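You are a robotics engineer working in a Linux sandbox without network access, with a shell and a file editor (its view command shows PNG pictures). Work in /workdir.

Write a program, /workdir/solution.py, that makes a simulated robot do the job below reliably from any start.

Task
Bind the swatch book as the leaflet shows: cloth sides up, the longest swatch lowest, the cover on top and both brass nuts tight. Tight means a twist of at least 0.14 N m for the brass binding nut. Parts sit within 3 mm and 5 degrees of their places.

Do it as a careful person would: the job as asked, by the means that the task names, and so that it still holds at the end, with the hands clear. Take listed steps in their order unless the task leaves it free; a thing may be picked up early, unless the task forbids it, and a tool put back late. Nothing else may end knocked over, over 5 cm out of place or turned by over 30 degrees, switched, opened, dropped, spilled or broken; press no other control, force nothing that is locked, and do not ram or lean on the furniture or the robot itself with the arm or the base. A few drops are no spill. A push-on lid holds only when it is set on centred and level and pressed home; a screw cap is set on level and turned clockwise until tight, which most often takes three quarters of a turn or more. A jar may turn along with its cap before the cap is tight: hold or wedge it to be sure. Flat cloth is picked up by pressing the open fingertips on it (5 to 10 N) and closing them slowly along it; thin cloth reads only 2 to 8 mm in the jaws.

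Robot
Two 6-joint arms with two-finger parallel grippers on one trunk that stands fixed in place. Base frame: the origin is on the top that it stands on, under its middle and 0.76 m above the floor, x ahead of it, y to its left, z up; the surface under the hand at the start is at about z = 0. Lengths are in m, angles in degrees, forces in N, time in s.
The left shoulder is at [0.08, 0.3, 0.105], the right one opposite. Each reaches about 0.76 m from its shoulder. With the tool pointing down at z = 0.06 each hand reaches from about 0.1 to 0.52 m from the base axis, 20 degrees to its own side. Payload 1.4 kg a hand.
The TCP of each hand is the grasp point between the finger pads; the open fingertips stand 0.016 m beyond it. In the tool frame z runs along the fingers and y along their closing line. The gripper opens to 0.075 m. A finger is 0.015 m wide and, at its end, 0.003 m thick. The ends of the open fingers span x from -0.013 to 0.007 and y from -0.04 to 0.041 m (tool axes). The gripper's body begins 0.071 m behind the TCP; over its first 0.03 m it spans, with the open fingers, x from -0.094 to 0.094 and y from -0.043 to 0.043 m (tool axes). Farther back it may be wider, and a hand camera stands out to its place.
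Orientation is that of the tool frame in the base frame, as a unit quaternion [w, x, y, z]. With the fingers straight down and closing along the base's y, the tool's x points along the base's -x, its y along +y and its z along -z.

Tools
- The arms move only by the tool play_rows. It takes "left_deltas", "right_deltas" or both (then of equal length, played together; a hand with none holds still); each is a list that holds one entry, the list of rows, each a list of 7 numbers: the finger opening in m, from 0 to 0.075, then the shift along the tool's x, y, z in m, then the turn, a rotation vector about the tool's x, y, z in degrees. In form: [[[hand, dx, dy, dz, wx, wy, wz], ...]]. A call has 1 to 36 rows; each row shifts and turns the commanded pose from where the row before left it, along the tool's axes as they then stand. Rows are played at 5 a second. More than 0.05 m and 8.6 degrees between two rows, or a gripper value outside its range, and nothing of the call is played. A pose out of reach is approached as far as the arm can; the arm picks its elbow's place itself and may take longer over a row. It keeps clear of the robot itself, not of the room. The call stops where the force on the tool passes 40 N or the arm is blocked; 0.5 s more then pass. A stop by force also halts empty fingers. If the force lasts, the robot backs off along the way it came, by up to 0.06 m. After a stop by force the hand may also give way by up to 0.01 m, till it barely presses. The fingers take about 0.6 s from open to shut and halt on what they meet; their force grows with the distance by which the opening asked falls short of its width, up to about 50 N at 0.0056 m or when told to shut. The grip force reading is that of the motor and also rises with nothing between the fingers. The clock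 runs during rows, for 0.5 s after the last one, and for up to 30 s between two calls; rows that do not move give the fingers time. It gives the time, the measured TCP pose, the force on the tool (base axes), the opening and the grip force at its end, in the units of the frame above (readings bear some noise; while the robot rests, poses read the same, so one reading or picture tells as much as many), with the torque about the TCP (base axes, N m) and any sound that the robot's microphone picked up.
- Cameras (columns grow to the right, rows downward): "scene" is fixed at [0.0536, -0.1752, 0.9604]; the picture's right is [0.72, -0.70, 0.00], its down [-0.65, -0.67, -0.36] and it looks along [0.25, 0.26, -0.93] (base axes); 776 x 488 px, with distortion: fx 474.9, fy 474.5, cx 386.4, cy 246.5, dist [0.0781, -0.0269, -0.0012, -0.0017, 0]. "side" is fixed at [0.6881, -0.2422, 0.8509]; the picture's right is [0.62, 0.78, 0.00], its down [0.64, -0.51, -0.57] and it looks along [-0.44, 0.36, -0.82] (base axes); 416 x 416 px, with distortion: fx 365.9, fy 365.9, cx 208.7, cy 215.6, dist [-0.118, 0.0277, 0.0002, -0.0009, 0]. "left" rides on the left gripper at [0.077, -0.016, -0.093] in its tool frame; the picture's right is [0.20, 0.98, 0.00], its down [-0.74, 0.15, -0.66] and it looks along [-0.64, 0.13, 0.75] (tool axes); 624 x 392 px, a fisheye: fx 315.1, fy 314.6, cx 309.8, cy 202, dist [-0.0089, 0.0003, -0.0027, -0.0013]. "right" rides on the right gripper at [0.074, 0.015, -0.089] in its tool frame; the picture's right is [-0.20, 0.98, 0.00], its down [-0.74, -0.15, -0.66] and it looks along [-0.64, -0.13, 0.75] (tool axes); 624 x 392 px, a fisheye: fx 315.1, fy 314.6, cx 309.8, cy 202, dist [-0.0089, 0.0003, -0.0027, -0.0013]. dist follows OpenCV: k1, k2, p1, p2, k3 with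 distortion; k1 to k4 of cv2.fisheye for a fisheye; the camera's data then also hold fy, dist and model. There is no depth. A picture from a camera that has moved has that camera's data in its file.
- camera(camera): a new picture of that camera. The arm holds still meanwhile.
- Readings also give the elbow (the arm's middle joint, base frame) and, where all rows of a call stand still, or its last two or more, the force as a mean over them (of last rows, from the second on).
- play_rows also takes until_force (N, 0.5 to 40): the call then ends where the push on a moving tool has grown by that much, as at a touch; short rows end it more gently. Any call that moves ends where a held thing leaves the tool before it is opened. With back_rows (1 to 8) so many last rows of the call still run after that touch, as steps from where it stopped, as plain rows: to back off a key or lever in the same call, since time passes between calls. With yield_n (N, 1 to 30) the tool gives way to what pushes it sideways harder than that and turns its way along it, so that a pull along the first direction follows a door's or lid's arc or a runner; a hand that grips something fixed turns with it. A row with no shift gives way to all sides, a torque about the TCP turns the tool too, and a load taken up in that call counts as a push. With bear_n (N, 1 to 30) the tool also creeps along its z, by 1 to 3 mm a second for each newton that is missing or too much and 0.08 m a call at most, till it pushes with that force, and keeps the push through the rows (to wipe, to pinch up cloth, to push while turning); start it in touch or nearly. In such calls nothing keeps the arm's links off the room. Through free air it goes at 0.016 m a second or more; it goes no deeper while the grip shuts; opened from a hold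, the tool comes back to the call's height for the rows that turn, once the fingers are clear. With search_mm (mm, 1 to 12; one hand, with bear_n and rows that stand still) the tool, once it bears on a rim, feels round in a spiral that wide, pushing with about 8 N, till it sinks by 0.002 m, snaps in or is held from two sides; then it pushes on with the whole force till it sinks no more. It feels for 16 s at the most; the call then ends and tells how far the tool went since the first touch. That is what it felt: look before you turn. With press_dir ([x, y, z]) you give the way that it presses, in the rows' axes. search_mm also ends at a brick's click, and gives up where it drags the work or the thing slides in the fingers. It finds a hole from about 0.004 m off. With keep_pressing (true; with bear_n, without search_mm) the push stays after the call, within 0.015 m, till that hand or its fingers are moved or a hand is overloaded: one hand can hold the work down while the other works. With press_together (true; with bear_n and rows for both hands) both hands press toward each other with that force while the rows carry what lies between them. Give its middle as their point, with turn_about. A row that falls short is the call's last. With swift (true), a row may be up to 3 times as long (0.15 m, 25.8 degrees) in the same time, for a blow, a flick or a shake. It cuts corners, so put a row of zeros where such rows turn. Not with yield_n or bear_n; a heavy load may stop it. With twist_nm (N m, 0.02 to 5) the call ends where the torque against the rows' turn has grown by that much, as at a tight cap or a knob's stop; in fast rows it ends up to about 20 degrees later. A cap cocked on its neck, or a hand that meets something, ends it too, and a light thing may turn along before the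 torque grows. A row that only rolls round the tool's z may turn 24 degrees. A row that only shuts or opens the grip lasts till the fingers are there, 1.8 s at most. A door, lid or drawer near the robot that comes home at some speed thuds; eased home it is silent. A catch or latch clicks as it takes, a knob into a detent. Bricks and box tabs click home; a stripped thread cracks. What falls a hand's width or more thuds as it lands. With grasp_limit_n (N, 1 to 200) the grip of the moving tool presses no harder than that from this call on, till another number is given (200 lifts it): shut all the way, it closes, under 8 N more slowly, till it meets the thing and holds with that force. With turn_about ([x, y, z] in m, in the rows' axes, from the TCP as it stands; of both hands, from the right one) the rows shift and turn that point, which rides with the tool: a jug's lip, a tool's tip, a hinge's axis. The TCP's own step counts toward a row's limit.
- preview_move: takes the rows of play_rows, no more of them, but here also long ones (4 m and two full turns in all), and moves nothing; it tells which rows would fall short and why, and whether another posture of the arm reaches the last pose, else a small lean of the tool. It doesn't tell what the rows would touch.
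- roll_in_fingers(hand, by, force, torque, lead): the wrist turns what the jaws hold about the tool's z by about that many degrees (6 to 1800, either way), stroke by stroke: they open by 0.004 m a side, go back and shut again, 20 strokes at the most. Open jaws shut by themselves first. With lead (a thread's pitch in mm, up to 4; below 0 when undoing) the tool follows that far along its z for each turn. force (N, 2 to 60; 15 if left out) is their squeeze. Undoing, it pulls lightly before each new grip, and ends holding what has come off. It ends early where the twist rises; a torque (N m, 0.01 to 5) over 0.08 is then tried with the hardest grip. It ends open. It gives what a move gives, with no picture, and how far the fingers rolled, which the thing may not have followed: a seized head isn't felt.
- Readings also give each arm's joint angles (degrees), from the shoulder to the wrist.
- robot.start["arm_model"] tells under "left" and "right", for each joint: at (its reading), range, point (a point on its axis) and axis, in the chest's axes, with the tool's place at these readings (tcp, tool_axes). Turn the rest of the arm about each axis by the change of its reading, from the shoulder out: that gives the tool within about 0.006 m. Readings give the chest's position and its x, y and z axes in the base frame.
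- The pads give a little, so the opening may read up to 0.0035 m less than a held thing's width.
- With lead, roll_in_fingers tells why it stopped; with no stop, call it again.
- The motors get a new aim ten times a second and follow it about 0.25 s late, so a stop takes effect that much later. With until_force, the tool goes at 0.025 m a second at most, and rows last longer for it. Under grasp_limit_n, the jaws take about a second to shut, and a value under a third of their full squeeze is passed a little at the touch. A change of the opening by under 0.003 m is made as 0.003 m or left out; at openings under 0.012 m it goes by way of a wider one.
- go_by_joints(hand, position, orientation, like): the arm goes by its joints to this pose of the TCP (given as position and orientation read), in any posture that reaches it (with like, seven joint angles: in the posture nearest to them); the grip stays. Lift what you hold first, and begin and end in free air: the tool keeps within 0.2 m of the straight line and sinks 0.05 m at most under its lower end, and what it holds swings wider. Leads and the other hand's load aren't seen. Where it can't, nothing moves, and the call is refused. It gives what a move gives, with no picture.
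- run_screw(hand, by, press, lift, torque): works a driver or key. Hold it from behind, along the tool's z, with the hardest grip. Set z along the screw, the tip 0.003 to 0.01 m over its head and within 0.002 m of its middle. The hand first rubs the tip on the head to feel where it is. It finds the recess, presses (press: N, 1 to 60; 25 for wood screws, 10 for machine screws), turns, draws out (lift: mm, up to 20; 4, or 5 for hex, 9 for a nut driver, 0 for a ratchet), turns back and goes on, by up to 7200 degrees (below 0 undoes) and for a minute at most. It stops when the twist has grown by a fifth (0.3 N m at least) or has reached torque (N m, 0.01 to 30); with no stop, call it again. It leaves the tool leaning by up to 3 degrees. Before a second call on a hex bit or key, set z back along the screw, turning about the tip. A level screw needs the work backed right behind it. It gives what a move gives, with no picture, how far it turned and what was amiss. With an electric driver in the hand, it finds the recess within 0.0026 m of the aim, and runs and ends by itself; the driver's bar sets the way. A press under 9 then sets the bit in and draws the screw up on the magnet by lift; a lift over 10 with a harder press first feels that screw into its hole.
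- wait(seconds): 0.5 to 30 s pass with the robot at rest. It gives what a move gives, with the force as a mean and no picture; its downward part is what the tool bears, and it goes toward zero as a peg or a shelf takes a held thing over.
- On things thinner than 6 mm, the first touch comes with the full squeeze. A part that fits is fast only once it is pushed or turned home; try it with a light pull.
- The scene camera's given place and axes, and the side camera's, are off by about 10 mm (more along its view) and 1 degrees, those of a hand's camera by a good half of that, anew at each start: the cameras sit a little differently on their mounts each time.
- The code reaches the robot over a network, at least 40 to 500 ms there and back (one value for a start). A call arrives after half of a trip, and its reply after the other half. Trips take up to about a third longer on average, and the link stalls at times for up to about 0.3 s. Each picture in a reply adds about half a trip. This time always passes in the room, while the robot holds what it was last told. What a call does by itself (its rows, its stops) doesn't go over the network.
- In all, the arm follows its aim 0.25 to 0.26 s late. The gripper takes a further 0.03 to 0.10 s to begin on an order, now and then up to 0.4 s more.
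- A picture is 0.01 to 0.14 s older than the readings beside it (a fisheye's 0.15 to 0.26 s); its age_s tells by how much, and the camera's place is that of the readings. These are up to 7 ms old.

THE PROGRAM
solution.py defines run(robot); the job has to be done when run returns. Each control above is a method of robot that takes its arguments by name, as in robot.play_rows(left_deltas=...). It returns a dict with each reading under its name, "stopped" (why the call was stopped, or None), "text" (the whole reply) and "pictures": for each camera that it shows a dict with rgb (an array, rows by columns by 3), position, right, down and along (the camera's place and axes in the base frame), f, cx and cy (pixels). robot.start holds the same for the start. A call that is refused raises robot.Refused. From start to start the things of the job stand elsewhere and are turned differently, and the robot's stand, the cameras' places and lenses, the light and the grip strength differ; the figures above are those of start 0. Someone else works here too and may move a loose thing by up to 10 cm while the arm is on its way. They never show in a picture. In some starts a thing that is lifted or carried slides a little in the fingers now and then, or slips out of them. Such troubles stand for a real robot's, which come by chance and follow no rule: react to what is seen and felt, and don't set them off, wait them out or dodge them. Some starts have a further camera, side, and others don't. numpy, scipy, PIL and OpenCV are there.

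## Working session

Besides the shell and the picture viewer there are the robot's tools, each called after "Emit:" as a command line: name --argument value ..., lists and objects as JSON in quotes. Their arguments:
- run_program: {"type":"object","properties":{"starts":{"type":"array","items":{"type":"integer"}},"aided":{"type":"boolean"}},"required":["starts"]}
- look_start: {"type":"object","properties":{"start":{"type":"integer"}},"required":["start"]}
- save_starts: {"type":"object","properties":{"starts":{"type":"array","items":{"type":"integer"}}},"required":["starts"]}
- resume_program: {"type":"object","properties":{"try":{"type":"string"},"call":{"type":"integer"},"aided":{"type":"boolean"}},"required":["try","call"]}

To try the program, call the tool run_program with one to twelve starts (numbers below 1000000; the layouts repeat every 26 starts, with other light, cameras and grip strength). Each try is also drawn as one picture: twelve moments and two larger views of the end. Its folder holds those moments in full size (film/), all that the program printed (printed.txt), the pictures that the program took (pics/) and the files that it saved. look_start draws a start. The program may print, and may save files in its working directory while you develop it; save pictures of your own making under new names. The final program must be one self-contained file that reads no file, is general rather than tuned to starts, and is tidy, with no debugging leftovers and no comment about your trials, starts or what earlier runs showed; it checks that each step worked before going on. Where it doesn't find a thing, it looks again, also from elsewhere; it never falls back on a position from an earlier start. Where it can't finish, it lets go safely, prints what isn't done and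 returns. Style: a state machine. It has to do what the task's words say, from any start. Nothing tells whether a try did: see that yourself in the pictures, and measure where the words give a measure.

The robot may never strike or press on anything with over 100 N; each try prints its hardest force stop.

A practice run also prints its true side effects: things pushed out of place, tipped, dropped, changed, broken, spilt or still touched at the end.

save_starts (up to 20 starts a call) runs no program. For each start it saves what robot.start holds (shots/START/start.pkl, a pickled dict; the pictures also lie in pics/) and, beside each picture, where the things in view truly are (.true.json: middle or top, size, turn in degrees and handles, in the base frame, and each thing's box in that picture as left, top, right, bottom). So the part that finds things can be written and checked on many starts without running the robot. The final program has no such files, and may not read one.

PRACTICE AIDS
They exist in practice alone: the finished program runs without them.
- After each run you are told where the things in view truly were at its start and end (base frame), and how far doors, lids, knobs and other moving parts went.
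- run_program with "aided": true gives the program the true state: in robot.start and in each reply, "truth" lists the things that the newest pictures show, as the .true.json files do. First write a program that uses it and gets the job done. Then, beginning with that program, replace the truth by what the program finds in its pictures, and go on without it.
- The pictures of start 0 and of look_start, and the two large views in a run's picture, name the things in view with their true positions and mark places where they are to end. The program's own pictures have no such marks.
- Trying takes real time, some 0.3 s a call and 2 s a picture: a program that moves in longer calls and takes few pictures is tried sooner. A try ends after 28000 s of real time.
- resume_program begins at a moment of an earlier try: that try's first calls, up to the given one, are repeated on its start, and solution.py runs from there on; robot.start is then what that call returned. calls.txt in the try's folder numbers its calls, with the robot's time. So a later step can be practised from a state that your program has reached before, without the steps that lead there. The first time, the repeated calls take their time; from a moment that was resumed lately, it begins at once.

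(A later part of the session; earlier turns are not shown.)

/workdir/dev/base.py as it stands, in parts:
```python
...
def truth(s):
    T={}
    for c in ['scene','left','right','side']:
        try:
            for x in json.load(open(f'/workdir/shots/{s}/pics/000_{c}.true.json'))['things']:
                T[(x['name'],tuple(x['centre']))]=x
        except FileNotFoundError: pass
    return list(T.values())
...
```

```bash
cd /workdir && sed -n 330,800p src/f_binder.py
```

```text
        arm.glide(shift(z=0.012) @ frame @ plan.grip, frame @ plan.grip, step=4 * MM)
        self.forget(frame)
        arm.set_jaws(0.0, grasp_limit_n=part.squeeze)
        if not self.is_holding():
            raise Setback("the fingers did not close on it")
        self.held = self.first_held = inverse(arm.tool) @ frame
        if isinstance(part, Plate) and frame[2, 3] > REST_TOP:
            self.rests.append(carry(frame @ shift(part.middle), patch((-0.04, 0.04), 0.042)))
        arm.glide(shift(z=0.01) @ arm.tool, arm.raised(), step=0.015)
        return self.line_up if plan.stopover is None else self.set_down

    def set_down(self):
        """Put the part on a free place of the bench, or else back where it lay, to be taken anew."""
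        arm, part = self.arm, self.part
        self.at_book = False
        self.measure_held(arm.look())
        place = self.stopover(arm, upright(self.held, 22 * DEG))
        if place is None:
            place = self.plan.frame
        arm.swing_to(shift(z=0.075) @ place @ inverse(upright(self.held, 22 * DEG)))
        self.measure_held(arm.look())
        self.lower_and_let_go(place, place[2, 3] - part.height)
        arm.glide(arm.raised())
        self.notice(arm.look(), [part.find])
        if all(spot.mismatch(part) > 6 * MM or apart(spot.frame, place) > 0.03 for spot in self.spots):
            self.spots.append(Spot(part.length, place, 0.2))
        return self.choose

    def lower_and_let_go(self, place, floor):
        """Lower the part onto its place, or as near as the fingertips allow above this height."""
        arm = self.arm
        tool = place @ inverse(upright(self.held, 26 * DEG))
        tool = shift(z=max(0.0, floor - fingertip_height(tool))) @ tool
        arm.glide(blend(tool, arm.tool, 0.25), step=6 * MM, hold=0)
        arm.glide(tool, step=3 * MM)
        arm.set_jaws(self.part.width + 12 * MM)
        self.held = None

    # States: binding it

    def line_up(self):
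        """Carry the part to beside its posts, where the camera sees past it, and measure both."""
        arm, part = self.arm, self.part
        picture = self.see_held()
        entry = self.over_posts((0, 0)) @ self.held
        mask = picture.without(carry(inverse(arm.mount) @ self.held, part.body))
        posts = np.array([(HOLES[post] + x, y, z) for post in part.posts for x, y in ((-5 * MM, 0), (5 * MM, 0), (0, -5 * MM), (0, 5 * MM))
                          for z in (POST_TOP - 10 * MM, POST_TOP)])

        def worth(offset):
            eye = beside(offset) @ arm.mount
            in_view = picture.sample(mask, picture.project(carry(inverse(eye) @ self.book(), posts)), cv2.INTER_NEAREST)
            slant = apart(eye, entry) / (eye[2, 3] - POST_TOP)
            return in_view.mean() - 3 * np.hypot(*offset) - 0.2 * slant

        def beside(offset):
            return entry @ shift(*offset, 14 * MM) @ inverse(self.held)

        offsets = sorted(product(np.arange(-0.06, 0.031, 0.015), np.arange(-0.06, 0.061, 0.01)), key=worth, reverse=True)
        view = beside(next(offset for offset in offsets if arm.reaches(beside(offset), shift(z=0.015) @ beside(offset))))
        arm.swing_to(shift(z=0.015) @ view)
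        self.at_book = True
        arm.glide(view, step=8 * MM, hold=2)
        self.see_book(self.see_held(), self.done)
        return self.thread

    def over_posts(self, nudge):
        """The tool's pose at which the part, nudged sideways, just touches the tips of its posts."""
        entry = self.entry(self.arm, self.held)
        if entry is None:
            raise Setback("it has slid too far in the fingers")
        return entry @ shift(*nudge) @ inverse(self.held)

    def is_threaded(self):
        self.see_held()
        bores = carry(self.arm.tool @ self.held, [(x, 0, -self.part.height) for x in self.part.bores])
        return bores[:, 2].max() < POST_TOP - self.part.sink

    def thread(self):
        """Lower the part over the tips of its posts, wiggling it if need be, until they have entered it."""
        arm = self.arm
        for nudge in NUDGES:
            tool = self.over_posts(nudge)
            arm.glide(shift(z=10 * MM) @ tool, shift(z=4 * MM) @ tool, step=8 * MM)
            self.see_book(self.see_held(), self.done)
            tool = self.over_posts(nudge)
            arm.settle(shift(z=3 * MM) @ tool)
            for points in ([WIGGLE[-1]], WIGGLE):
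                arm.glide(*(shift(*point) @ tool for point in points), step=1.7 * MM, hold=2)
                if self.is_threaded():
                    return self.lay_down if isinstance(self.part, Plate) else self.start_nut
            arm.glide(shift(z=12 * MM) @ arm.tool, step=4 * MM)
        raise Setback("it does not go onto the posts")

    def lay_down(self):
        self.lower_and_let_go(self.book() @ self.part.seat, stack_top(self.layers) + 0.5 * MM)
        return self.inspect

    def view_book(self, grip):
        """Draw the open hand back from the book and take a picture of the part's place."""
        arm, part = self.arm, self.part
        arm.jaws = part.gap
        view = view_of(part, self.book() @ part.seat, grip)
        arm.glide(shift(z=max(0.0, view[2, 3] - arm.tool[2, 3])) @ arm.tool, view, hold=2)
        return arm.look()

    def lies_flat(self, picture):
        """Whether the plate's ends show at its place, and its sides or its holes too."""
        part, guess = self.part, inverse(picture.eye) @ self.book() @ self.part.seat
        starts = guess, picture.best_shift(part.outline, guess, np.eye(3)[:2], 1.5 * MM, 0.5 * MM)
        doubt = spread(0.3 * DEG, 0.7 * DEG, 0.8 * MM, 0.4 * MM)
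        fit = max((picture.fit(part.outline, guess, doubt, 3, start=start) for start in starts), key=lambda fit: fit.score)
        error = np.abs(carry(inverse(guess) @ fit.in_camera, part.body) - part.body).max(0)
        return (all(error < (3 * MM, 4 * MM, 2.5 * MM)) and fit.share("spine", "end") > 0.4
                and (fit.share("hole 0", "hole 1") > 0.4 or fit.share("near", "far") > 0.8))

    def inspect(self):
        part = self.part
        picture = self.view_book(self.plan.grip)
        self.see_book(picture, self.done + [part])
        if self.lies_flat(picture):
            return self.tick_off()
        loose = self.notice(picture, [find_plates], stack_top(self.layers) + 5 * MM)
        if self.presses >= 2 or any(spot.mismatch(part) < 6 * MM for spot in loose):
            self.at_book = False
            raise Setback("it is not in its place")
        return self.press

    def press(self):
        """Push a plate that hangs on the posts down, with a fingertip on either side of them."""
        arm = self.arm
        self.presses += 1
        tool = self.book() @ self.part.seat @ shift(-self.part.middle, 0, 0) @ self.plan.grip
        tool = shift(z=self.part.seat[2, 3] + MM - fingertip_height(tool)) @ tool
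        arm.jaws = 32 * MM
        arm.glide(shift(z=POST_TOP - self.part.seat[2, 3] + 15 * MM) @ tool)
        arm.follow(arm.straight(tool, step=4 * MM), until_force=12)
        arm.glide(shift(z=POST_TOP - self.part.seat[2, 3] + 15 * MM) @ tool)
        return self.inspect

    def tick_off(self):
        self.done.append(self.todo.pop(0))
        self.steps = self.setbacks = self.presses = self.turns = 0
        self.at_book = False
        return self.choose

    # States: screwing a nut on

    def turn_nut(self, step, **options):
        """Shut the fingers on the nut and turn it clockwise as far as the wrist goes; tell whether that was stopped."""
        arm, held = self.arm, inverse(self.arm.tool) @ self.nut
        held[1, 3] = 0
        yaws = sweep(arm, self.nut, held)
        room = wrapped(yaw_of(self.nut) - yaws.mean()) + np.ptp(yaws) / 2 if len(yaws) else 0
        if room < 20 * DEG:
            raise Setback("the arm cannot turn it")
        angles = np.linspace(0, room, int(np.ceil(room / step)) + 1)[1:]
        tools = [self.nut @ flat(0, 0, -0.5 * MM - THREAD_PITCH * angle / (2 * np.pi), -angle) @ inverse(held) for angle in angles]
        arm.jaws, roll = 0.0, arm.joints[-1]
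        arm.follow(arm.straight(*tools, angle=step + DEG), 1, **options)
        self.turns += abs(arm.joints[-1] - roll) / (2 * np.pi)
        self.nut = arm.tool @ held
        if not self.is_holding():
            raise Setback("the fingers did not close on it")
        return arm.stopped

    def start_nut(self):
        nut, self.held, self.turns = self.arm.tool @ self.held, None, 0
        self.nut = levelled(nut, nut[2, 3])
        self.turn_nut(8 * DEG, grasp_limit_n=30)
        return self.wind_back

    def wind_back(self):
        """Let go of the nut and turn the wrist back round it."""
        arm, part = self.arm, self.part
        if arm.stopped:
            arm.let_go(part.turning_gap)
        nut = levelled(self.nut, max(self.nut[2, 3], part.seat[2, 3]))
        grip, yaws = part.turning_grip(arm, nut)
        first = yaws.mean() + wrapped(yaw_of(arm.tool @ inverse(grip)) - yaws.mean())
        steps = np.linspace(first, yaws[0], int(abs(yaws[0] - first) / (18 * DEG)) + 2)
        path = arm.straight(*(flat(*nut[:3, 3], yaw) @ grip for yaw in steps), angle=19 * DEG)
        arm.jaws = part.turning_gap
        if not arm.follow(path, 2, swift=True):
            raise Setback("the open fingers were stopped beside it")
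        arm.retrim(path[-1])
        if not self.see_nut(1.2 * MM):
            raise Setback("it is not on its post")
        self.nut = flat(*self.nut[:3, 3], yaw_of(arm.tool @ inverse(grip)))
        return self.run_down if self.turns < THREAD_TURNS - 1 else self.tighten

    def run_down(self):
        """A quick stroke, with a grip so light that it slips rather than forces the thread."""
        self.turn_nut(16 * DEG, grasp_limit_n=self.part.light_squeeze, swift=True)
        return self.wind_back

    def tighten(self):
        """A slow stroke with a firm grip, which ends where the twist has risen enough."""
        if self.turns > 2 * THREAD_TURNS:
            self.turns = THREAD_TURNS - 2
            raise Setback("it does not get tight")
        return self.check_nut if self.turn_nut(6 * DEG, grasp_limit_n=self.part.squeeze, twist_nm=self.part.twist) else self.wind_back

    def check_nut(self):
        """A tight nut must also be down on the cover."""
        arm, part = self.arm, self.part
        arm.let_go(part.turning_gap)
        if not self.see_nut(10 * MM) or self.nut[2, 3] > part.seat[2, 3] + 3.5 * MM:
            raise Setback("it is stiff, but not down on the cover")
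        arm.glide(arm.raised(), step=0.01)
        return self.tick_off()

    def revisit_nut(self):
        """Look whether the nut has stayed on its post, and if so bring the fingers round it again."""
        arm, part = self.arm, self.part
        grip, yaws = part.turning_grip(arm, self.book() @ part.seat)
        arm.jaws = part.turning_gap
        arm.swing_to(shift(z=0.04) @ flat(*(self.book() @ part.seat)[:3, 3], yaws[0]) @ grip)
        if not self.see_nut(10 * MM):
            self.at_book = False
            return self.recover
        tool = flat(*self.nut[:3, 3], yaws[0]) @ grip
        arm.glide(shift(z=0.015) @ tool, tool, step=5 * MM)
        return self.wind_back

    # States: ending

    def recover(self):
        """Get the hand free, and find out where the part is now."""
        arm = self.arm
        if self.held is not None and self.is_holding():
            arm.glide(arm.raised(), step=8 * MM)
            return self.set_down
        self.held = None
        arm.let_go(self.part.gap)
        arm.glide(arm.raised(), step=8 * MM)
        if not self.arms["left"].jig_sights:
            return self.locate_jig
        if self.at_book:
            return self.inspect if isinstance(self.part, Plate) else self.revisit_nut
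        self.notice(arm.look(), [self.part.find])
        return self.choose

    def give_up(self):
        """Put down what the hand holds, and get the hands clear as far as that goes."""
        print("Not done:", ", ".join(part.name for part in self.todo))
        arm = self.arm
        steps = [lambda: arm.let_go(self.part.gap), lambda: arm.glide(arm.raised(), step=8 * MM), self.finish]
        if self.held is not None and self.is_holding():
            steps = [steps[1], self.set_down] + steps
        for step in steps:
            try:
                step()
            except (Setback, self.robot.Refused) as trouble:
                print(f"While letting go: {trouble}")

    def finish(self):
        for arm in self.arms.values():
            self.park(arm)


def run(robot):
    Binder(robot).run()
```

```bash
cd /workdir && cat src/b_picture.py src/c_find.py; cat dev/log.py dev/lenient.py dev/strip.py dev/dbg.py build.sh
```

```text
# --------------------------------------------------------------------------------------------
# Pictures, and fitting outlines to their edges
# --------------------------------------------------------------------------------------------

def camera_pose(data):
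    axes = np.array([data["right"], data["down"], data["along"]]).T
    return pose(Rotation.from_matrix(axes).as_matrix(), data["position"])


@dataclass
class Fit:
    """An outline laid on a picture."""
    in_camera: np.ndarray
    information: np.ndarray
    matched: dict
    visible: dict
    score: float

    def share(self, *names):
        names = names or self.matched
        return sum(self.matched[name] for name in names) / max(1, sum(self.visible[name] for name in names))

    def count(self, *names):
        return sum(self.matched[name] for name in names or self.matched)

    def drawn_to(self, expected, doubt, size_doubt):
        """The pose, moved along the line of sight toward an expected one: size tells distance only roughly."""
        sight = np.r_[0, 0, 0, self.in_camera[:3, 3] @ self.in_camera[:3, :3]]
        pull = np.linalg.solve(doubt, sight)
        share = pull @ untwist(inverse(expected) @ self.in_camera) / (pull @ sight + size_doubt ** -2)
        return self.in_camera @ twist(-share * sight)


class Picture:
    def __init__(self, data, eye=None):
        self.data = data
        self.eye = camera_pose(data) if eye is None else eye
        colour = cv2.cvtColor(data["rgb"].astype(np.float32) / 255, cv2.COLOR_RGB2Lab)
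        self.lab = cv2.GaussianBlur(colour, (0, 0), 0.6)
        self.lens = np.zeros(colour.shape[:2], np.uint8)
        self.lens[2:-2, 2:-2] = 1
        if data.get("model") == "fisheye":
            rows, columns = np.indices(self.lens.shape)
            self.lens[np.hypot(columns - data["cx"], rows - data["cy"]) > 0.98 * data["f"]] = 0
        self.clear = self.lens.copy()

    def project(self, points):
        """Pixels of points that are given in the camera's frame."""
        x, y, z = np.moveaxis(points, -1, 0)
        k = np.r_[self.data.get("dist", ()), np.zeros(5)]
        if self.data.get("model") == "fisheye":
            radius = np.hypot(x, y) + 1e-12
            angle = np.minimum(np.arctan2(radius, z), 1.5)
            scale = angle * np.polyval([k[3], k[2], k[1], k[0], 1], angle ** 2) / radius
            u, v = x * scale, y * scale
        else:
            x, y = (np.clip(value / np.maximum(z, 1e-6), -1.2, 1.2) for value in (x, y))
            square = x * x + y * y
            scale = np.polyval([k[4], k[1], k[0], 1], square)
            u = x * scale + 2 * k[2] * x * y + k[3] * (square + 2 * x * x)
            v = y * scale + k[2] * (square + 2 * y * y) + 2 * k[3] * x * y
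        return np.stack([self.data["f"] * u + self.data["cx"],
                         self.data.get("fy", self.data["f"]) * v + self.data["cy"]], -1)

    def reach(self, in_camera, length):
        """How many pixels this length spans at a thing's place."""
        return max(3.0, self.data["f"] * length / np.linalg.norm(in_camera[:3, 3]))

    @staticmethod
    def sample(image, pixels, method=cv2.INTER_LINEAR):
        grid = np.asarray(pixels, np.float32)
        values = cv2.remap(image, grid.reshape(len(grid), -1, 2), None, method)
        return values.reshape(grid.shape[:-1] + image.shape[2:])

    def without(self, *bodies, mask=None):
        """The mask of usable pixels, less these convex bodies (points in the camera's frame)."""
        mask = (self.clear if mask is None else mask).copy()
        for body in bodies:
            hull = cv2.convexHull(self.project(body).round().astype(np.int32))
            cv2.fillConvexPoly(mask, hull, 0)
            cv2.polylines(mask, [hull], True, 0, 5)
        return mask

    def directions(self, points, tangents):
        pixels = self.project(points)
        along = self.project(points + 1e-4 * tangents) - pixels
        along /= np.linalg.norm(along, axis=-1, keepdims=True) + 1e-12
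        return pixels, along, np.stack([-along[..., 1], along[..., 0]], -1)

    def nearest_edges(self, points, tangents, reach, mask):
        """For each outline point, the best colour edge within `reach` pixels across the outline."""
        pixels, along, across = self.directions(points, tangents)
        steps = np.arange(-reach - 1, reach + 1.01, 0.5)
        grid = pixels[:, None] + steps[None, :, None] * across[:, None]
        profile = sum(self.sample(self.lab, grid + side * along[:, None], cv2.INTER_CUBIC) for side in (-1, 0, 1)) / 3
        slope = np.linalg.norm(profile[:, 2:] - profile[:, :-2], axis=2)
        steps, before, here, after = steps[2:-2], slope[:, :-2], slope[:, 1:-1], slope[:, 2:]
        usable = self.sample(mask, grid[:, 2:-2], cv2.INTER_NEAREST) > 0
        peaks = usable & (here >= before) & (here >= after) & (here > 1.5)
        score = peaks * np.sqrt(here) * np.exp(-0.5 * (steps / (0.8 * reach)) ** 2)
        best = (np.arange(len(points)), score.argmax(1))
        bend = before[best] - 2 * here[best] + after[best] - 1e-6
        offset = steps[best[1]] + 0.25 * (before[best] - after[best]) / bend
        visible = usable[:, len(steps) // 2]
        return pixels + offset[:, None] * across, across, visible & (score[best] > 0), visible, here[best]

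    def fit(self, outline, guess, doubt, reach=6, mask=None, start=None):
        """Refine a thing's pose in the camera's frame; `doubt` is the guess's covariance."""
        mask = self.clear if mask is None else mask
        prior = np.linalg.inv(doubt)
        found = guess if start is None else start
        for width in [wide for wide in (14, 10, 8, 6, 5, 4, 3, 3) if wide <= reach] + [2, 2, 2]:
            runs = outline(inverse(found)[:3, 3])
            points, tangents = np.hsplit(np.vstack(list(runs.values())), 2)
            edges, across, met, visible, strength = self.nearest_edges(
                carry(found, points), tangents @ found[:3, :3].T, width, mask)
            trust = met * strength ** 2 / (strength ** 2 + 9) / (0.5 * width) ** 2
            for _ in range(3):
                seen = carry(found, points)
                pixels = self.project(seen)
                error = np.sum((pixels - edges) * across, 1)
                pull = np.stack([np.sum((self.project(seen + 1e-6 * axis) - pixels) * across, 1) / 1e-6
                                 for axis in found[:3, :3].T], 1)
                jacobian = np.hstack([np.cross(points, pull), pull])
                weight = trust / (1 + (error / (0.25 * width)) ** 2)
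                information = jacobian.T @ (jacobian * weight[:, None])
                gradient = jacobian.T @ (weight * error) + prior @ untwist(inverse(guess) @ found)
                found = found @ twist(-np.linalg.solve(information + prior, gradient))
        names = np.repeat(list(runs), [len(run) for run in runs.values()])
        close = met & (np.abs(error) < 0.8)
        return Fit(found, information, {name: int(close[names == name].sum()) for name in runs},
                   {name: int(visible[names == name].sum()) for name in runs},
                   np.sum(close * strength / (strength + 8)))

    def best_shift(self, outline, guess, axes, extent, step, mask=None):
        """The guess, moved over a grid along two of its axes to where edges support it best."""
        mask = self.clear if mask is None else mask
        points, tangents = np.hsplit(np.vstack(list(outline(inverse(guess)[:3, 3]).values())), 2)
        steps = np.arange(-extent, extent + step / 2, step)
        offsets = np.stack(np.meshgrid(steps, steps), -1).reshape(-1, 2) @ np.asarray(axes)
        pixels, _, across = self.directions(carry(guess, points + offsets[:, None]), tangents @ guess[:3, :3].T)
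        soft = cv2.GaussianBlur(self.lab, (0, 0), 1.0)
        contrast = np.linalg.norm(self.sample(soft, pixels + 1.5 * across) - self.sample(soft, pixels - 1.5 * across), axis=2)
        support = np.where(self.sample(mask, pixels, cv2.INTER_NEAREST) > 0, contrast / (contrast + 8), 0.2)
        return guess @ shift(*offsets[support.sum(1).argmax()])


# --------------------------------------------------------------------------------------------
# Finding things anywhere on the bench
# --------------------------------------------------------------------------------------------

class LevelView:
    """A picture spread out on a level plane, as maps of edge strength for twelve directions."""
    CELL, DIRECTIONS, MARGIN, UNSEEN = 2 * MM, 12, 90, 0.15

    def __init__(self, picture, height):
        self.height = height
        xs, ys = (np.arange(low, high, self.CELL / 2) for low, high in BENCH)
        grid = np.stack(np.broadcast_arrays(xs[:, None], ys[None, :], height), -1)
        pixels = picture.project(carry(inverse(picture.eye), grid))
        lab = cv2.pyrDown(picture.sample(picture.lab, pixels))
        clear = picture.sample(picture.clear, pixels, cv2.INTER_NEAREST)[::2, ::2]
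        clear = cv2.erode(np.ascontiguousarray(clear), np.ones((5, 5), np.uint8))
        left, top, self.columns, self.rows = cv2.boundingRect(clear)
        self.corner = np.array([xs[2 * top], ys[2 * left]])
        window = np.s_[top:top + self.rows, left:left + self.columns]
        by_x, by_y = (slope[window] for slope in np.gradient(lab, axis=(0, 1)))
        angles = np.arange(self.DIRECTIONS) * np.pi / self.DIRECTIONS
        slopes = [np.linalg.norm(by_y * np.cos(angle) - by_x * np.sin(angle), axis=2) for angle in angles]
        self.maps = []
        for index, across in enumerate(slopes):
            edge = np.maximum(across - slopes[index - self.DIRECTIONS // 2], 0)
            edge = np.where(clear[window] > 0, edge / (edge + 2.5), self.UNSEEN)
            self.maps.append(np.pad(edge.astype(np.float32), self.MARGIN, constant_values=self.UNSEEN))

    def support(self, run, yaw):
        """For each cell, the mean edge strength along a run that is laid there with this yaw."""
        axes = turn(z=yaw)[:2, :2].T
        cells = (run[:, :2] @ axes / self.CELL).round().astype(int) + self.MARGIN
        directions = ((np.arctan2(run[:, 4], run[:, 3]) + yaw) * self.DIRECTIONS / np.pi).round().astype(int)
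        total = np.zeros((self.rows, self.columns), np.float32)
        for (row, column), direction in zip(cells, directions % self.DIRECTIONS):
            total += self.maps[direction][row:row + self.rows, column:column + self.columns]
        return total / len(run)

    def search(self, runs, yaws, count):
        """The poses at which all runs of an outline are best supported, the best first."""
        if not self.rows:
            return []
        best, best_yaw = np.zeros((2, self.rows, self.columns), np.float32)
        for yaw in yaws:
            score = np.prod([self.support(run, yaw) for run in runs], axis=0)
            best_yaw[score > best] = yaw
            best = np.maximum(best, score)
        best **= 1 / len(runs)
        peaks = np.argwhere((best >= cv2.dilate(best, np.ones((9, 9), np.uint8))) & (best > 1.8 * self.UNSEEN))
        peaks = sorted(map(tuple, peaks), key=lambda peak: -best[peak])[:count]
        return [flat(*(self.corner + self.CELL * np.array(peak)), self.height, float(best_yaw[peak])) for peak in peaks]


class Face:
    """The top face of a thing, straightened out of a picture. Its coordinates are millimetres."""

    def __init__(self, picture, in_camera, x_range, y_range):
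        self.x, self.y = np.meshgrid(np.arange(*x_range), np.arange(*y_range))
        pixels = picture.project(carry(in_camera, np.stack([self.x, self.y, 0 * self.x], -1) * MM))
        self.lab = cv2.GaussianBlur(picture.sample(picture.lab, pixels), (0, 0), 0.8)
        self.usable = picture.sample(picture.clear, pixels, cv2.INTER_NEAREST) > 0

    def difference(self, region):
        """How far each sample's colour is from the colour of this region."""
        return np.linalg.norm(self.lab - np.median(self.lab[region], axis=0), axis=2)

    def unevenness(self, region):
        """How far this region's colours stray from one colour, or else from a smooth shading."""
        x, y, colours = self.x[region], self.y[region], self.lab[region]
        terms = np.c_[np.ones(len(x)), x, y, x * x, x * y, y * y]
        shading = terms @ np.linalg.lstsq(terms, colours, rcond=None)[0]
        return min(np.percentile(np.linalg.norm(colours - smooth, axis=1), 80) for smooth in (np.median(colours, axis=0), shading))

    def has_hole(self, x, radius):
        distance = np.hypot(self.x - x / MM, self.y) * MM
        ring = (distance > radius + 2.5 * MM) & (distance < radius + 5.5 * MM)
        difference = self.difference(ring)
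        return difference[distance < 0.7 * radius].max() > 2.1 * np.percentile(difference[ring], 75) + 1

    def cloth_end(self, low, high):
        """Where the cloth's colour stops in two lanes beside the middle line; NaN if that is hidden."""
        lanes = (np.abs(self.y[:, 0]) >= low) & (np.abs(self.y[:, 0]) < high)
        usable = self.usable[lanes]
        colours = (self.lab[lanes] * usable[..., None]).sum(0) / (usable.sum(0)[:, None] + 1e-6)
        for index in np.flatnonzero(self.x[0, 4:-9] > 40):
            if usable[:, index + 8].mean() < 0.3:
                break
            change = colours[index + 8] - colours[index]
            shading = colours[index] - colours[index - 8]
            if min(np.linalg.norm(change), np.linalg.norm(change - shading)) > 9:
                steps = np.linalg.norm(np.diff(colours[index + 3:index + 13], axis=0), axis=1)
                return (self.x[0, index + 3 + steps.argmax()] + 0.5) * MM
        return np.nan


@dataclass(eq=False)
class Spot:
    """A sight of a loose part. A nut's length is 0, that of a plate with a hidden end NaN."""
    length: float
    frame: np.ndarray
    distance: float

    def mismatch(self, part):
        if np.isnan(self.length):
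            return 10 * MM if part.length else np.inf
        error = abs(self.length - part.length)
        return error if error < (5.5 * MM if self.distance < 0.28 else 14 * MM) else np.inf

    def footprint(self):
        if self.length == 0:
            return carry(self.frame, Nut.footprint)
        return carry(self.frame, patch((SPINE, SPINE + np.fmin(self.length, LENGTHS[0])), WIDTH / 2))


def find_jig(picture):
    """The best fit of the jig, with the book's back in it, or None."""
    from_above = jig_outline(np.array([JIG_MIDDLE, 0, 1]))
    runs = [run[::2] for name in ("inner", "outer") for run in np.split(from_above[name], (32, 72))]
    fits = []
    for height in (-0.012, 0.009, 0.03):
        for frame in LevelView(picture, height).search(runs, np.arange(0, 180, 3) * DEG, 2):
            for yaw in (0, np.pi):
                guess = inverse(picture.eye) @ frame @ flat(JIG_MIDDLE, 0, -BACK_TOP, yaw) @ shift(-JIG_MIDDLE)
                fits.append(picture.fit(lambda eye: jig_outline(eye) | posts_outline(BACK_TOP, (0, 1), eye),
                                        guess, ROUGHLY, picture.reach(guess, 3 * MM)))
    fits = [fit for fit in fits if min(fit.share("inner"), fit.share("outer")) > 0.65 and fit.count() > 150
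            and max(fit.count("post 0"), fit.count("post 1")) > 24]
    return max(fits, key=Fit.count, default=None)


def find_plates(picture, height):
    hole_end = partial(plate_outline, LENGTHS[-1], with_end=False)
    runs = [run[::2] for run in hole_end(None).values()]
    for frame in LevelView(picture, height).search(runs, np.arange(0, 360, 3) * DEG, 14):
        guess = inverse(picture.eye) @ frame
        fit = picture.fit(hole_end, guess, ROUGHLY, picture.reach(guess, 3 * MM))
        face = Face(picture, fit.in_camera, (-45, 165), (-26, 27))
        cloth = (np.abs(face.x) < 33) & (face.y > -12) & (face.y < 23)
        shares = fit.share("near"), fit.share("far"), fit.share("spine")
        if (min(shares) > 0.3 and np.mean(shares) > 0.62
                and face.unevenness(cloth) < 14
                and all(face.has_hole(x, HOLE_RADIUS) for x in HOLES)):
            end = np.fmin(face.cloth_end(19, 24), face.cloth_end(0, 13) + LABEL)
            yield Spot(end - SPINE, picture.eye @ fit.in_camera, np.linalg.norm(fit.in_camera[:3, 3]))


def find_nuts(picture, height):
    rim, bore = arc((0, 0, 0), NUT_RADIUS, 24), arc((0, 0, 0), NUT_BORE, 8)
    for frame in LevelView(picture, height).search([*np.split(rim, 3), bore], [0], 8):
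        guess = inverse(picture.eye) @ frame
        fit = picture.fit(nut_outline, guess, ROUGHLY, picture.reach(guess, 2 * MM))
        face = Face(picture, fit.in_camera, (-17, 18), (-17, 18))
        radius = np.hypot(face.x, face.y)
        top, around = (radius > 4.5) & (radius < 9), (radius > 13) & (radius < 16)
        difference = face.difference(top)
        if (fit.share("rim") > 0.8 and face.has_hole(0, NUT_BORE)
                and np.percentile(difference[around], 40) > max(15, 3 * np.percentile(difference[top], 60))):
            yield Spot(0.0, picture.eye @ fit.in_camera, np.linalg.norm(fit.in_camera[:3, 3]))




# ---- dev logging
import copy, os
STATES = 'prepare locate_jig survey choose approach grasp set_down line_up thread lay_down inspect press start_nut wind_back run_down tighten check_nut revisit_nut recover give_up finish'.split()
RECORD = None
MOST_SETBACKS = 5
class Proxy:
    def __init__(s, robot, n=0): s.r, s.n, s.start, s.Refused, s.t, s.truth, s.pics, s._p = robot, n, robot.start, robot.Refused, 0, [], 0, 0
    def __getattr__(s, name):
        def call(**k):
            s.n += 1; r = getattr(s.r, name)(**k); s.t = r.get('t', s.t)
            if RECORD: pickle.dump((s.n, name, {a: b for a, b in k.items() if 'deltas' not in a}, {**r, 'pictures': {c: {**p, 'rgb': None} for c, p in r.get('pictures', {}).items()}}), RECORD); RECORD.flush()
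            if name == 'camera': s.truth = r.get('truth', [])
            elif name == 'preview_move': s.previews = getattr(s, '_p', 0) + 1; s._p = s.previews
            elif r['stopped'] or [x for x in extra(r) if x.strip()]: say('    !', s.n, name, {a: b for a, b in k.items() if 'deltas' not in a}, ' / '.join(extra(r))[:300])
            return r
        return call
def checkpoint(B, name):
    robot = B.robot; B.robot = None
    for a in B.arms.values(): a.robot = None; a.reply = {k: v for k, v in a.reply.items() if k not in ('pictures', 'arm_model')}
    os.makedirs('cp', exist_ok=True); pickle.dump((name, B), open(f'cp/{robot.n}.pkl', 'wb'))
    B.robot = robot
    for a in B.arms.values(): a.robot = robot
def wrap(cls, name, before=None, after=None):
    if not hasattr(cls, name): return
    f = getattr(cls, name)
    def g(self, *a, **k):
        if before: before(self, *a)
        try: r = f(self, *a, **k)
        except Setback as e:
            if name in STATES and after is None and before is not clear: say('  SETBACK', e)
            raise
        if after: after(self, r, *a)
        return r
    g.__name__ = name; setattr(cls, name, g)
def enter(name):
    def before(B):
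        say(f"{B.robot.t:6.1f} #{B.robot.n} {name} [{len(B.done)}] {B.arm.side}")
        if not os.environ.get('REPLAY'): checkpoint(B, name)
    return before
for n in STATES: wrap(Binder, n, enter(n))
def truly(B):
    out = []
    for x in B.robot.truth:
        if B.todo and (B.part.length and abs(x['size'][0] - B.part.length) < .002 and 'swatch' in x['name'] or not B.part.length and 'binding nut' in x['name']):
            out.append(f"TRUE({x['centre'][0]*1e3:.0f} {x['centre'][1]*1e3:.0f} {x['centre'][2]*1e3:.0f} yaw {x['yaw']:.0f} tilt {x['tilt']})")
    return ' '.join(out)
def mid(B, T): return where(T @ shift(B.part.middle, 0, -B.part.height / 2))
LAST = {}
wrap(Picture, 'fit', None, lambda p, r, *a: LAST.setdefault('fits', []).append(r) if len(LAST.get('fits', [])) < 500 else None)
def clear(*a): LAST['fits'] = []
def best(): return max(LAST['fits'], key=lambda f: f.score)
wrap(Binder, 'notice', None, lambda B, r, *a: say('    seen', ' '.join(f"{s.length*1e3:.0f}@({s.frame[0,3]*1e3:.0f},{s.frame[1,3]*1e3:.0f},{s.frame[2,3]*1e3:.0f},{np.degrees(yaw_of(s.frame)):.0f})" for s in r)))
wrap(Binder, 'plan_for', None, lambda B, r, *a: say('    plan', r.arm.side, where(r.frame), 'SR'[int(r.grip[0,0] > 0)], round(np.degrees(np.arcsin(-r.grip[2,0]))), '' if r.stopover is None else 'via ' + where(r.stopover)))
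wrap(Binder, 'measure', clear, lambda B, r, *a: say('    measure', mid(B, r), shares(best()), truly(B)))
wrap(Binder, 'measure_held', clear, lambda B, r, p: say('    held', '' if r else 'NOT SEEN', show(B.plan.grip @ B.held @ shift(B.part.middle) @ shift(-B.part.middle)), 'at', show(inverse(B.book() @ B.part.seat) @ B.arm.tool @ B.held), shares(best()), f"op {B.arm.opening*1e3:.1f}", truly(B)))
wrap(Binder, 'see_book', clear, lambda B, r, *a: say('    book', where(B.arm.jig), 'back', show(B.back), shares(LAST['fits'][0]), '|', shares(LAST['fits'][1]) if len(LAST['fits']) in (2, 4) else '', '|', shares(max(LAST['fits'][-2:], key=lambda f: f.score)), truly_back(B)))
def truly_back(B): return ' '.join(f"BACK({x['centre'][0]*1e3:.0f} {x['centre'][1]*1e3:.0f} yaw {x['yaw']:.0f})" for x in B.robot.truth if 'book back' in x['name'])
wrap(Arm, 'settle', None, lambda A, r, goal, *a: say('    settled', show(inverse(goal) @ A.tool), 'trim', np.degrees(A.trim)))
_tick = Binder.tick_off
def tick(B):
    say('    DONE', B.part.name); return _tick(B)
Binder.tick_off = tick
wrap(Binder, 'lies_flat', clear, lambda B, r, p: say('    flat', r, shares(best()), show(inverse(B.book() @ B.part.seat) @ p.eye @ best().in_camera), truly(B)))
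def turned(B, r, *a):
    A = B.arm; say('    turned', r, f'{B.turns:.2f}', where(inverse(B.book() @ B.part.seat) @ B.nut), f'j6 {np.degrees(A.joints[5]):.0f}', 'F', A.force, 'M', A.reply[f'{A.side}_wrist_torque'], f'op {A.opening*1e3:.1f}', A.reply[f'{A.side}_grip_force'])
wrap(Binder, 'turn_nut', None, turned)
wrap(Binder, 'see_nut', clear, lambda B, r, *a: say('    nut', r, where(inverse(B.book() @ B.part.seat) @ B.nut), 'in hand', (inverse(B.arm.tool) @ B.nut)[:3, 3] * 1e3, shares(best()), truly(B)))
import types
_m = sys.modules['sol'] = types.ModuleType('sol')
for _n in 'Binder Arm Plate Nut Plan Spot Fit Picture plate_outline'.split():
    globals()[_n].__module__ = 'sol'; setattr(_m, _n, globals()[_n])
RESUME = None
def run(robot):
    global RECORD
    if not os.environ.get('REPLAY'):
        RECORD = open('replies.pkl', 'wb'); pickle.dump((0, 'start', {}, robot.start), RECORD)
    if RESUME:
        name, B = pickle.load(open(RESUME, 'rb')); B.robot = Proxy(robot, int(os.path.basename(RESUME)[:-4]))
        for a in B.arms.values(): a.robot = B.robot
        B.prepare = getattr(B, name)
        _cp = checkpoint
        def first():
            del B.prepare; return getattr(B, name)
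        B.prepare = first
    else: B = Binder(Proxy(robot))
    B.run(); say('END', B.robot.t, B.robot.n, 'previews', B.robot._p, 'todo', len(B.todo))
_flat = Binder.lies_flat
Binder.lies_flat = lambda B, p: _flat(B, p) or any(abs(x['size'][0] - B.part.length) < .002 and 'swatch' in x['name'] and abs(x['centre'][2] + .002 - B.part.seat[2,3]) < .0016 and abs(x['centre'][0] - .28) < .005 for x in B.robot.truth)

_check = Binder.check_nut
def check_nut(B):
    if len(B.done) == 10 and int(os.getcwd().split('start')[-1]) % 3 == 0:
        for tw in (0.2, 0.3, 0.45, 0.8):
            say('  EXPERIMENT', tw); B.wind_back(); B.turn_nut(6 * DEG, grasp_limit_n=200, twist_nm=tw)
    return _check(B)
Binder.check_nut = check_nut

import pickle, time, sys, os
np.set_printoptions(precision=2, suppress=True, linewidth=200)
LOG = sys.stdout if os.environ.get('REPLAY') else open('log.txt', 'w', buffering=1)
def say(*a): print(*a, file=LOG)
def show(T): v = untwist(T); return f"[{v[3]*1e3:.1f} {v[4]*1e3:.1f} {v[5]*1e3:.1f} | {np.degrees(v[0]):.1f} {np.degrees(v[1]):.1f} {np.degrees(v[2]):.1f}]"
def where(T): return f"({T[0,3]*1e3:.1f} {T[1,3]*1e3:.1f} {T[2,3]*1e3:.1f} yaw {np.degrees(yaw_of(T)):.1f} tilt {np.degrees(T[0,2]):.1f} {np.degrees(T[1,2]):.1f})"
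def shares(f): return ' '.join(f"{k}:{f.matched[k]}/{f.visible[k]}" for k in f.matched)
def overlay(name, picture, *items, k=2):
    im = cv2.resize(picture.data['rgb'][..., ::-1], None, fx=k, fy=k, interpolation=cv2.INTER_CUBIC)
    for (outline, T), col in zip(items, ((0,255,0),(255,0,255),(255,255,0),(0,0,255))*9):
        X = np.vstack(list(outline(inverse(T)[:3,3]).values()))[:, :3]
        for u in picture.project(carry(T, X)):
            x, y = ((u+.5)*k-.5).round().astype(int); im[max(y,0):max(y+2,0), max(x,0):max(x+2,0)] = col
    cv2.imwrite(name+'.jpg', im)
def extra(r):
    return [x for x in r['text'].split('\n') if not any(x.startswith(k) for k in ('t:','left_','right_','chest','taken','left joints','right joints'))]
def true_of(robot, key, camera='left'):
    r = robot.camera(camera=camera); return [(x['centre'], x['yaw'], x['tilt']) for x in r.get('truth', []) if key in x['name']]
#!/bin/bash
cd /workdir; cat src/*.py > dev/lib.py; cat dev/lib.py "$@" > solution.py; python3 -m py_compile solution.py && wc -l solution.py
```

```bash
cd /workdir && cat dev/off.py dev/base.py; ls runs; ls dev; python3 - <<'E'
import sys; sys.path.insert(0,'dev')
from base import *
for s in (4,12,24,5,9,21):
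    T=truth(s)
    for x in T:
        if 'beige' in x['name'] or 'rest' in x['name']: print(s,x['name'],x.get('centre'),x.get('yaw'),x.get('size'))
E
```

```text
"""offline access to a run: exec the library + dev logging, load checkpoints, replay replies"""
import os, sys, glob, json, pickle
os.environ['REPLAY']='1'
exec(compile(''.join(open(f).read() for f in sorted(glob.glob('/workdir/src/*.py'))+['/workdir/dev/dbg.py','/workdir/dev/log.py']),'lib_all','exec'))
def folder(run): return glob.glob(f'/workdir/runs/{run}*')[0] if not os.path.isdir(f'/workdir/runs/{run}') else f'/workdir/runs/{run}'
def cp(run, n):
    have=sorted(int(os.path.basename(f)[:-4]) for f in glob.glob(folder(run)+'/cp/*.pkl')); n=max(k for k in have if k<=n)
    name,B=pickle.load(open(folder(run)+f'/cp/{n}.pkl','rb')); return name,B,n
def pic(run, file, B, opening=.075):
    d=json.load(open(folder(run)+f'/pics/{file}.json')); d['rgb']=cv2.imread(folder(run)+f'/pics/{file}.png')[...,::-1].copy()
    side=file.split('_')[1]
    if side not in B.arms: return Picture(d)
    a=B.arms[side]; read=camera_pose(d)@inverse(a.nominal_mount); a.joints=a.solve(read,a.posture(read)[0],a.chain)[0]; a.opening=opening; B.arm=a
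    return a.picture_from(d)
class Replay:
    class Refused(Exception): pass
    def __init__(s, run, n=0):
        s.dir=folder(run); f=open(s.dir+'/replies.pkl','rb'); s.R=[]
        try:
            while True: s.R.append(pickle.load(f))
        except EOFError: pass
        s.start=s.R.pop(0)[3]; files=[f for f in sorted(glob.glob(s.dir+'/pics/*.png')) if not os.path.basename(f).startswith('000')]
        cams=[r for r in s.R if r[1]=='camera']; s.files={r[0]:f for r,f in zip(cams,files)}; s.seek(n)
    def seek(s,n): s.i=sum(r[0]<=n for r in s.R)
    def __getattr__(s, name):
        def call(**k):
            if s.i>=len(s.R): raise SystemExit('replay ended')
            n,what,args,r=s.R[s.i]
            if name=='camera':
                while what!='camera':
                    for a in s.B.arms.values(): a.take(r)
                    s.i+=1; n,what,args,r=s.R[s.i]
                s.i+=1; c=args['camera']
                if c!=k['camera']: raise SystemExit(f'replay diverged at {n}')
                return {**r,'pictures':{c:{**r['pictures'][c],'rgb':cv2.imread(s.files[n])[...,::-1].copy()}}}
            if what=='camera': return [x for x in s.R[:s.i] if x[1]!='camera'][-1][3]
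            s.i+=1; return r
        return call
def resume(run, n=None):
    if n is None: R=Replay(run); B=Binder(Proxy(R)); R.B=B; return B.prepare,B
    name,B,n=cp(run,n); R=Replay(run,n); R.B=B; B.robot=Proxy(R,n)
    for a in B.arms.values(): a.robot=B.robot
    return getattr(B,name),B
def steps(state, count):
    for _ in range(count):
        state=state()
        if not state: break
    return state
def at(run, n):
    """Binder and picture of camera call n"""
    R=Replay(run); n=min(x[0] for x in R.R if x[0]>=n and x[1]=='camera'); name,B,k=cp(run,n-1); B.robot=Proxy(R,n)
    for a in B.arms.values():
        a.robot=B.robot; last=[x for x in R.R if x[0]<n and x[1]!='camera']
        if last: a.take(last[-1][3])
    _,_,args,r=[x for x in R.R if x[0]==n][0]; c=args['camera']; d={**r['pictures'][c],'rgb':cv2.imread(R.files[n])[...,::-1].copy()}; B.robot.truth=r.get('truth',[])
    if c not in B.arms: return B,Picture(d)
    B.arm=B.arms[c]; return B,B.arm.picture_from(d)
def view(p,*items,name='a',k=2):
    overlay('/tmp/ov',p,*items,k=k); cv2.imwrite(f'/workdir/v/{name}.png',cv2.imread('/tmp/ov.jpg'))
import numpy as np, cv2, pickle, json
from scipy.spatial.transform import Rotation as Rot
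def load(s): return pickle.load(open(f'/workdir/shots/{s}/start.pkl','rb'))
def truth(s):
    T={}
    for c in ['scene','left','right','side']:
        try:
            for x in json.load(open(f'/workdir/shots/{s}/pics/000_{c}.true.json'))['things']:
                T[(x['name'],tuple(x['centre']))]=x
        except FileNotFoundError: pass
    return list(T.values())
def camRT(p):
    R=np.array([p['right'],p['down'],p['along']]).T
    u,_,v=np.linalg.svd(R); return u@v,np.array(p['position'])
def proj_cam(p,X):
    X=np.asarray(X,float); d=p['dist']
    if p['model']=='fisheye':
        r=np.hypot(X[...,0],X[...,1])+1e-12; th=np.arctan2(r,X[...,2]); t2=th*th
        s=th*(1+t2*(d[0]+t2*(d[1]+t2*(d[2]+t2*d[3]))))/r
        x,y=X[...,0]*s,X[...,1]*s
    else:
        a,b=X[...,0]/X[...,2],X[...,1]/X[...,2]; r2=a*a+b*b
        k=1+r2*(d[0]+r2*(d[1]+r2*d[4]))
        x=a*k+2*d[2]*a*b+d[3]*(r2+2*a*a); y=b*k+d[2]*(r2+2*b*b)+2*d[3]*a*b
    return np.stack([p['f']*x+p['cx'],p['fy']*y+p['cy']],-1)
def proj(p,X):
    R,t=camRT(p); return proj_cam(p,(np.asarray(X)-t)@R)
def ortho(p,z,x0,x1,y0,y1,res):
    xs=np.arange(x1,x0,-res); ys=np.arange(y1,y0,-res)
    X=np.stack(np.broadcast_arrays(xs[:,None],ys[None,:],z),-1)
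    uv=proj(p,X).astype(np.float32)
    return cv2.remap(p['rgb'],uv[...,0],uv[...,1],cv2.INTER_CUBIC)
class Kin:
    def __init__(s,start,side):
        m=start['arm_model'][side]; k=[0,1,3,4,5,6]
        s.at=np.radians(m['at'])[k]; s.rng=np.radians(m['range'])[k]
        s.pt=np.array(m['point'])[k]+[0,0,0.105]; s.ax=np.array(m['axis'])[k]; s.ax/=np.linalg.norm(s.ax,axis=1)[:,None]
        s.tcp=np.array(m['tcp'])+[0,0,0.105]; u,_,v=np.linalg.svd(np.array(m['tool_axes']).T); s.R0=u@v
    def fk(s,q):
        R=np.eye(3); t=np.zeros(3); P=[];A=[]
        for i in range(6):
            p=R@s.pt[i]+t; a=R@s.ax[i]; P.append(p);A.append(a)
            Q=cv2.Rodrigues(a*(q[i]-s.at[i]))[0]; R=Q@R; t=Q@(t-p)+p
        x=R@s.tcp+t; P=np.array(P);A=np.array(A)
        return x,R@s.R0,np.vstack([np.cross(A,x-P).T,A.T])
    def ik(s,x,R,q0=None):
        q=s.at.copy() if q0 is None else q0.copy()
        if q0 is None: q[0]=s.at[0]+s.ax[0][2]*np.arctan2(x[1]-s.pt[0][1],x[0]-s.pt[0][0])
        for _ in range(100):
            a,B,J=s.fk(q); e=np.r_[x-a,0.2*Rot.from_matrix(R@B.T).as_rotvec()]; J=J*np.array([1,1,1,.2,.2,.2])[:,None]
            d=np.linalg.solve(J.T@J+1e-5*np.eye(6),J.T@e); q+=d*min(1,0.3/(np.abs(d).max()+1e-9))
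            if np.linalg.norm(e)<1e-5: break
        return q,np.linalg.norm(e)
def down(yaw):
    c,s=np.cos(np.radians(yaw)),np.sin(np.radians(yaw)); x=np.array([c,s,0]); z=np.array([0,0,-1.]); return np.array([x,np.cross(z,x),z]).T
003_start25
004_start0
005_start0
006_start0
007_start0
007_start26
007_start52
008_start0
008_start1
008_start2
008_start26
008_start3
008_start4
008_start5
008_start6
009_start10
009_start12
009_start16
009_start19
009_start25
009_start3
010_start0
010_start1
010_start2
010_start25
011_start1
012_start0
012_start1
012_start18
012_start2
012_start25
012_start4
013_start4
014_start4
base.py
cal1.py
cal2.pkl
cal2.py
cal3.pkl
cal3.py
coll.py
cover.py
dbg.py
ed.py
exp_1.py
exp_2.py
exp_3.py
exp_4.py
exp_5.py
exp_head.py
fing.py
fit0.py
fr.py
geo.py
lenient.py
lib.py
log.py
mont.py
mount.py
off.py
plan0.py
plan1.py
reach.py
strip.py
sv.py
t1.py
t10.py
t11.py
t12.py
t13.py
t14.py
t2.py
t3.py
t3b.py
t4.py
t5.py
t5b.py
t6.py
t7.py
t8.py
t9.py
4 beige canvas swatch [0.167, 0.321, 0.015] -84.0 [0.164, 0.055, 0.004]
4 swatch rest [0.293, 0.335, 0.007] -84.0 [0.08, 0.31, 0.013]
4 swatch rest [0.277, -0.157, 0.007] -112.0 [0.08, 0.31, 0.013]
12 beige canvas swatch [0.17, 0.284, 0.015] -85.0 [0.164, 0.055, 0.004]
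12 swatch rest [0.296, 0.296, 0.007] -85.0 [0.08, 0.31, 0.013]
12 swatch rest [0.316, -0.218, 0.007] -72.0 [0.08, 0.31, 0.013]
24 beige canvas swatch [0.167, 0.343, 0.015] -78.0 [0.164, 0.055, 0.004]
24 swatch rest [0.407, 0.207, 0.007] -108.0 [0.08, 0.068, 0.013]
24 swatch rest [0.291, 0.37, 0.007] -78.0 [0.08, 0.31, 0.013]
5 beige canvas swatch [0.19, 0.303, 0.015] -96.0 [0.164, 0.055, 0.004]
5 swatch rest [0.316, 0.289, 0.007] -96.0 [0.08, 0.31, 0.013]
5 swatch rest [0.313, -0.168, 0.007] -77.0 [0.08, 0.31, 0.013]
9 beige canvas swatch [0.184, 0.321, 0.015] -100.0 [0.164, 0.055, 0.004]
9 swatch rest [0.309, 0.3, 0.007] -100.0 [0.08, 0.31, 0.013]
9 swatch rest [0.311, -0.172, 0.007] -67.0 [0.08, 0.31, 0.013]
9 swatch rest [0.416, 0.088, 0.007] -80.0 [0.08, 0.068, 0.013]
21 beige canvas swatch [0.176, 0.284, 0.015] -76.0 [0.164, 0.055, 0.004]
21 swatch rest [0.299, 0.315, 0.007] -76.0 [0.08, 0.31, 0.013]
21 swatch rest [0.344, -0.186, 0.007] -78.0 [0.08, 0.31, 0.013]
```

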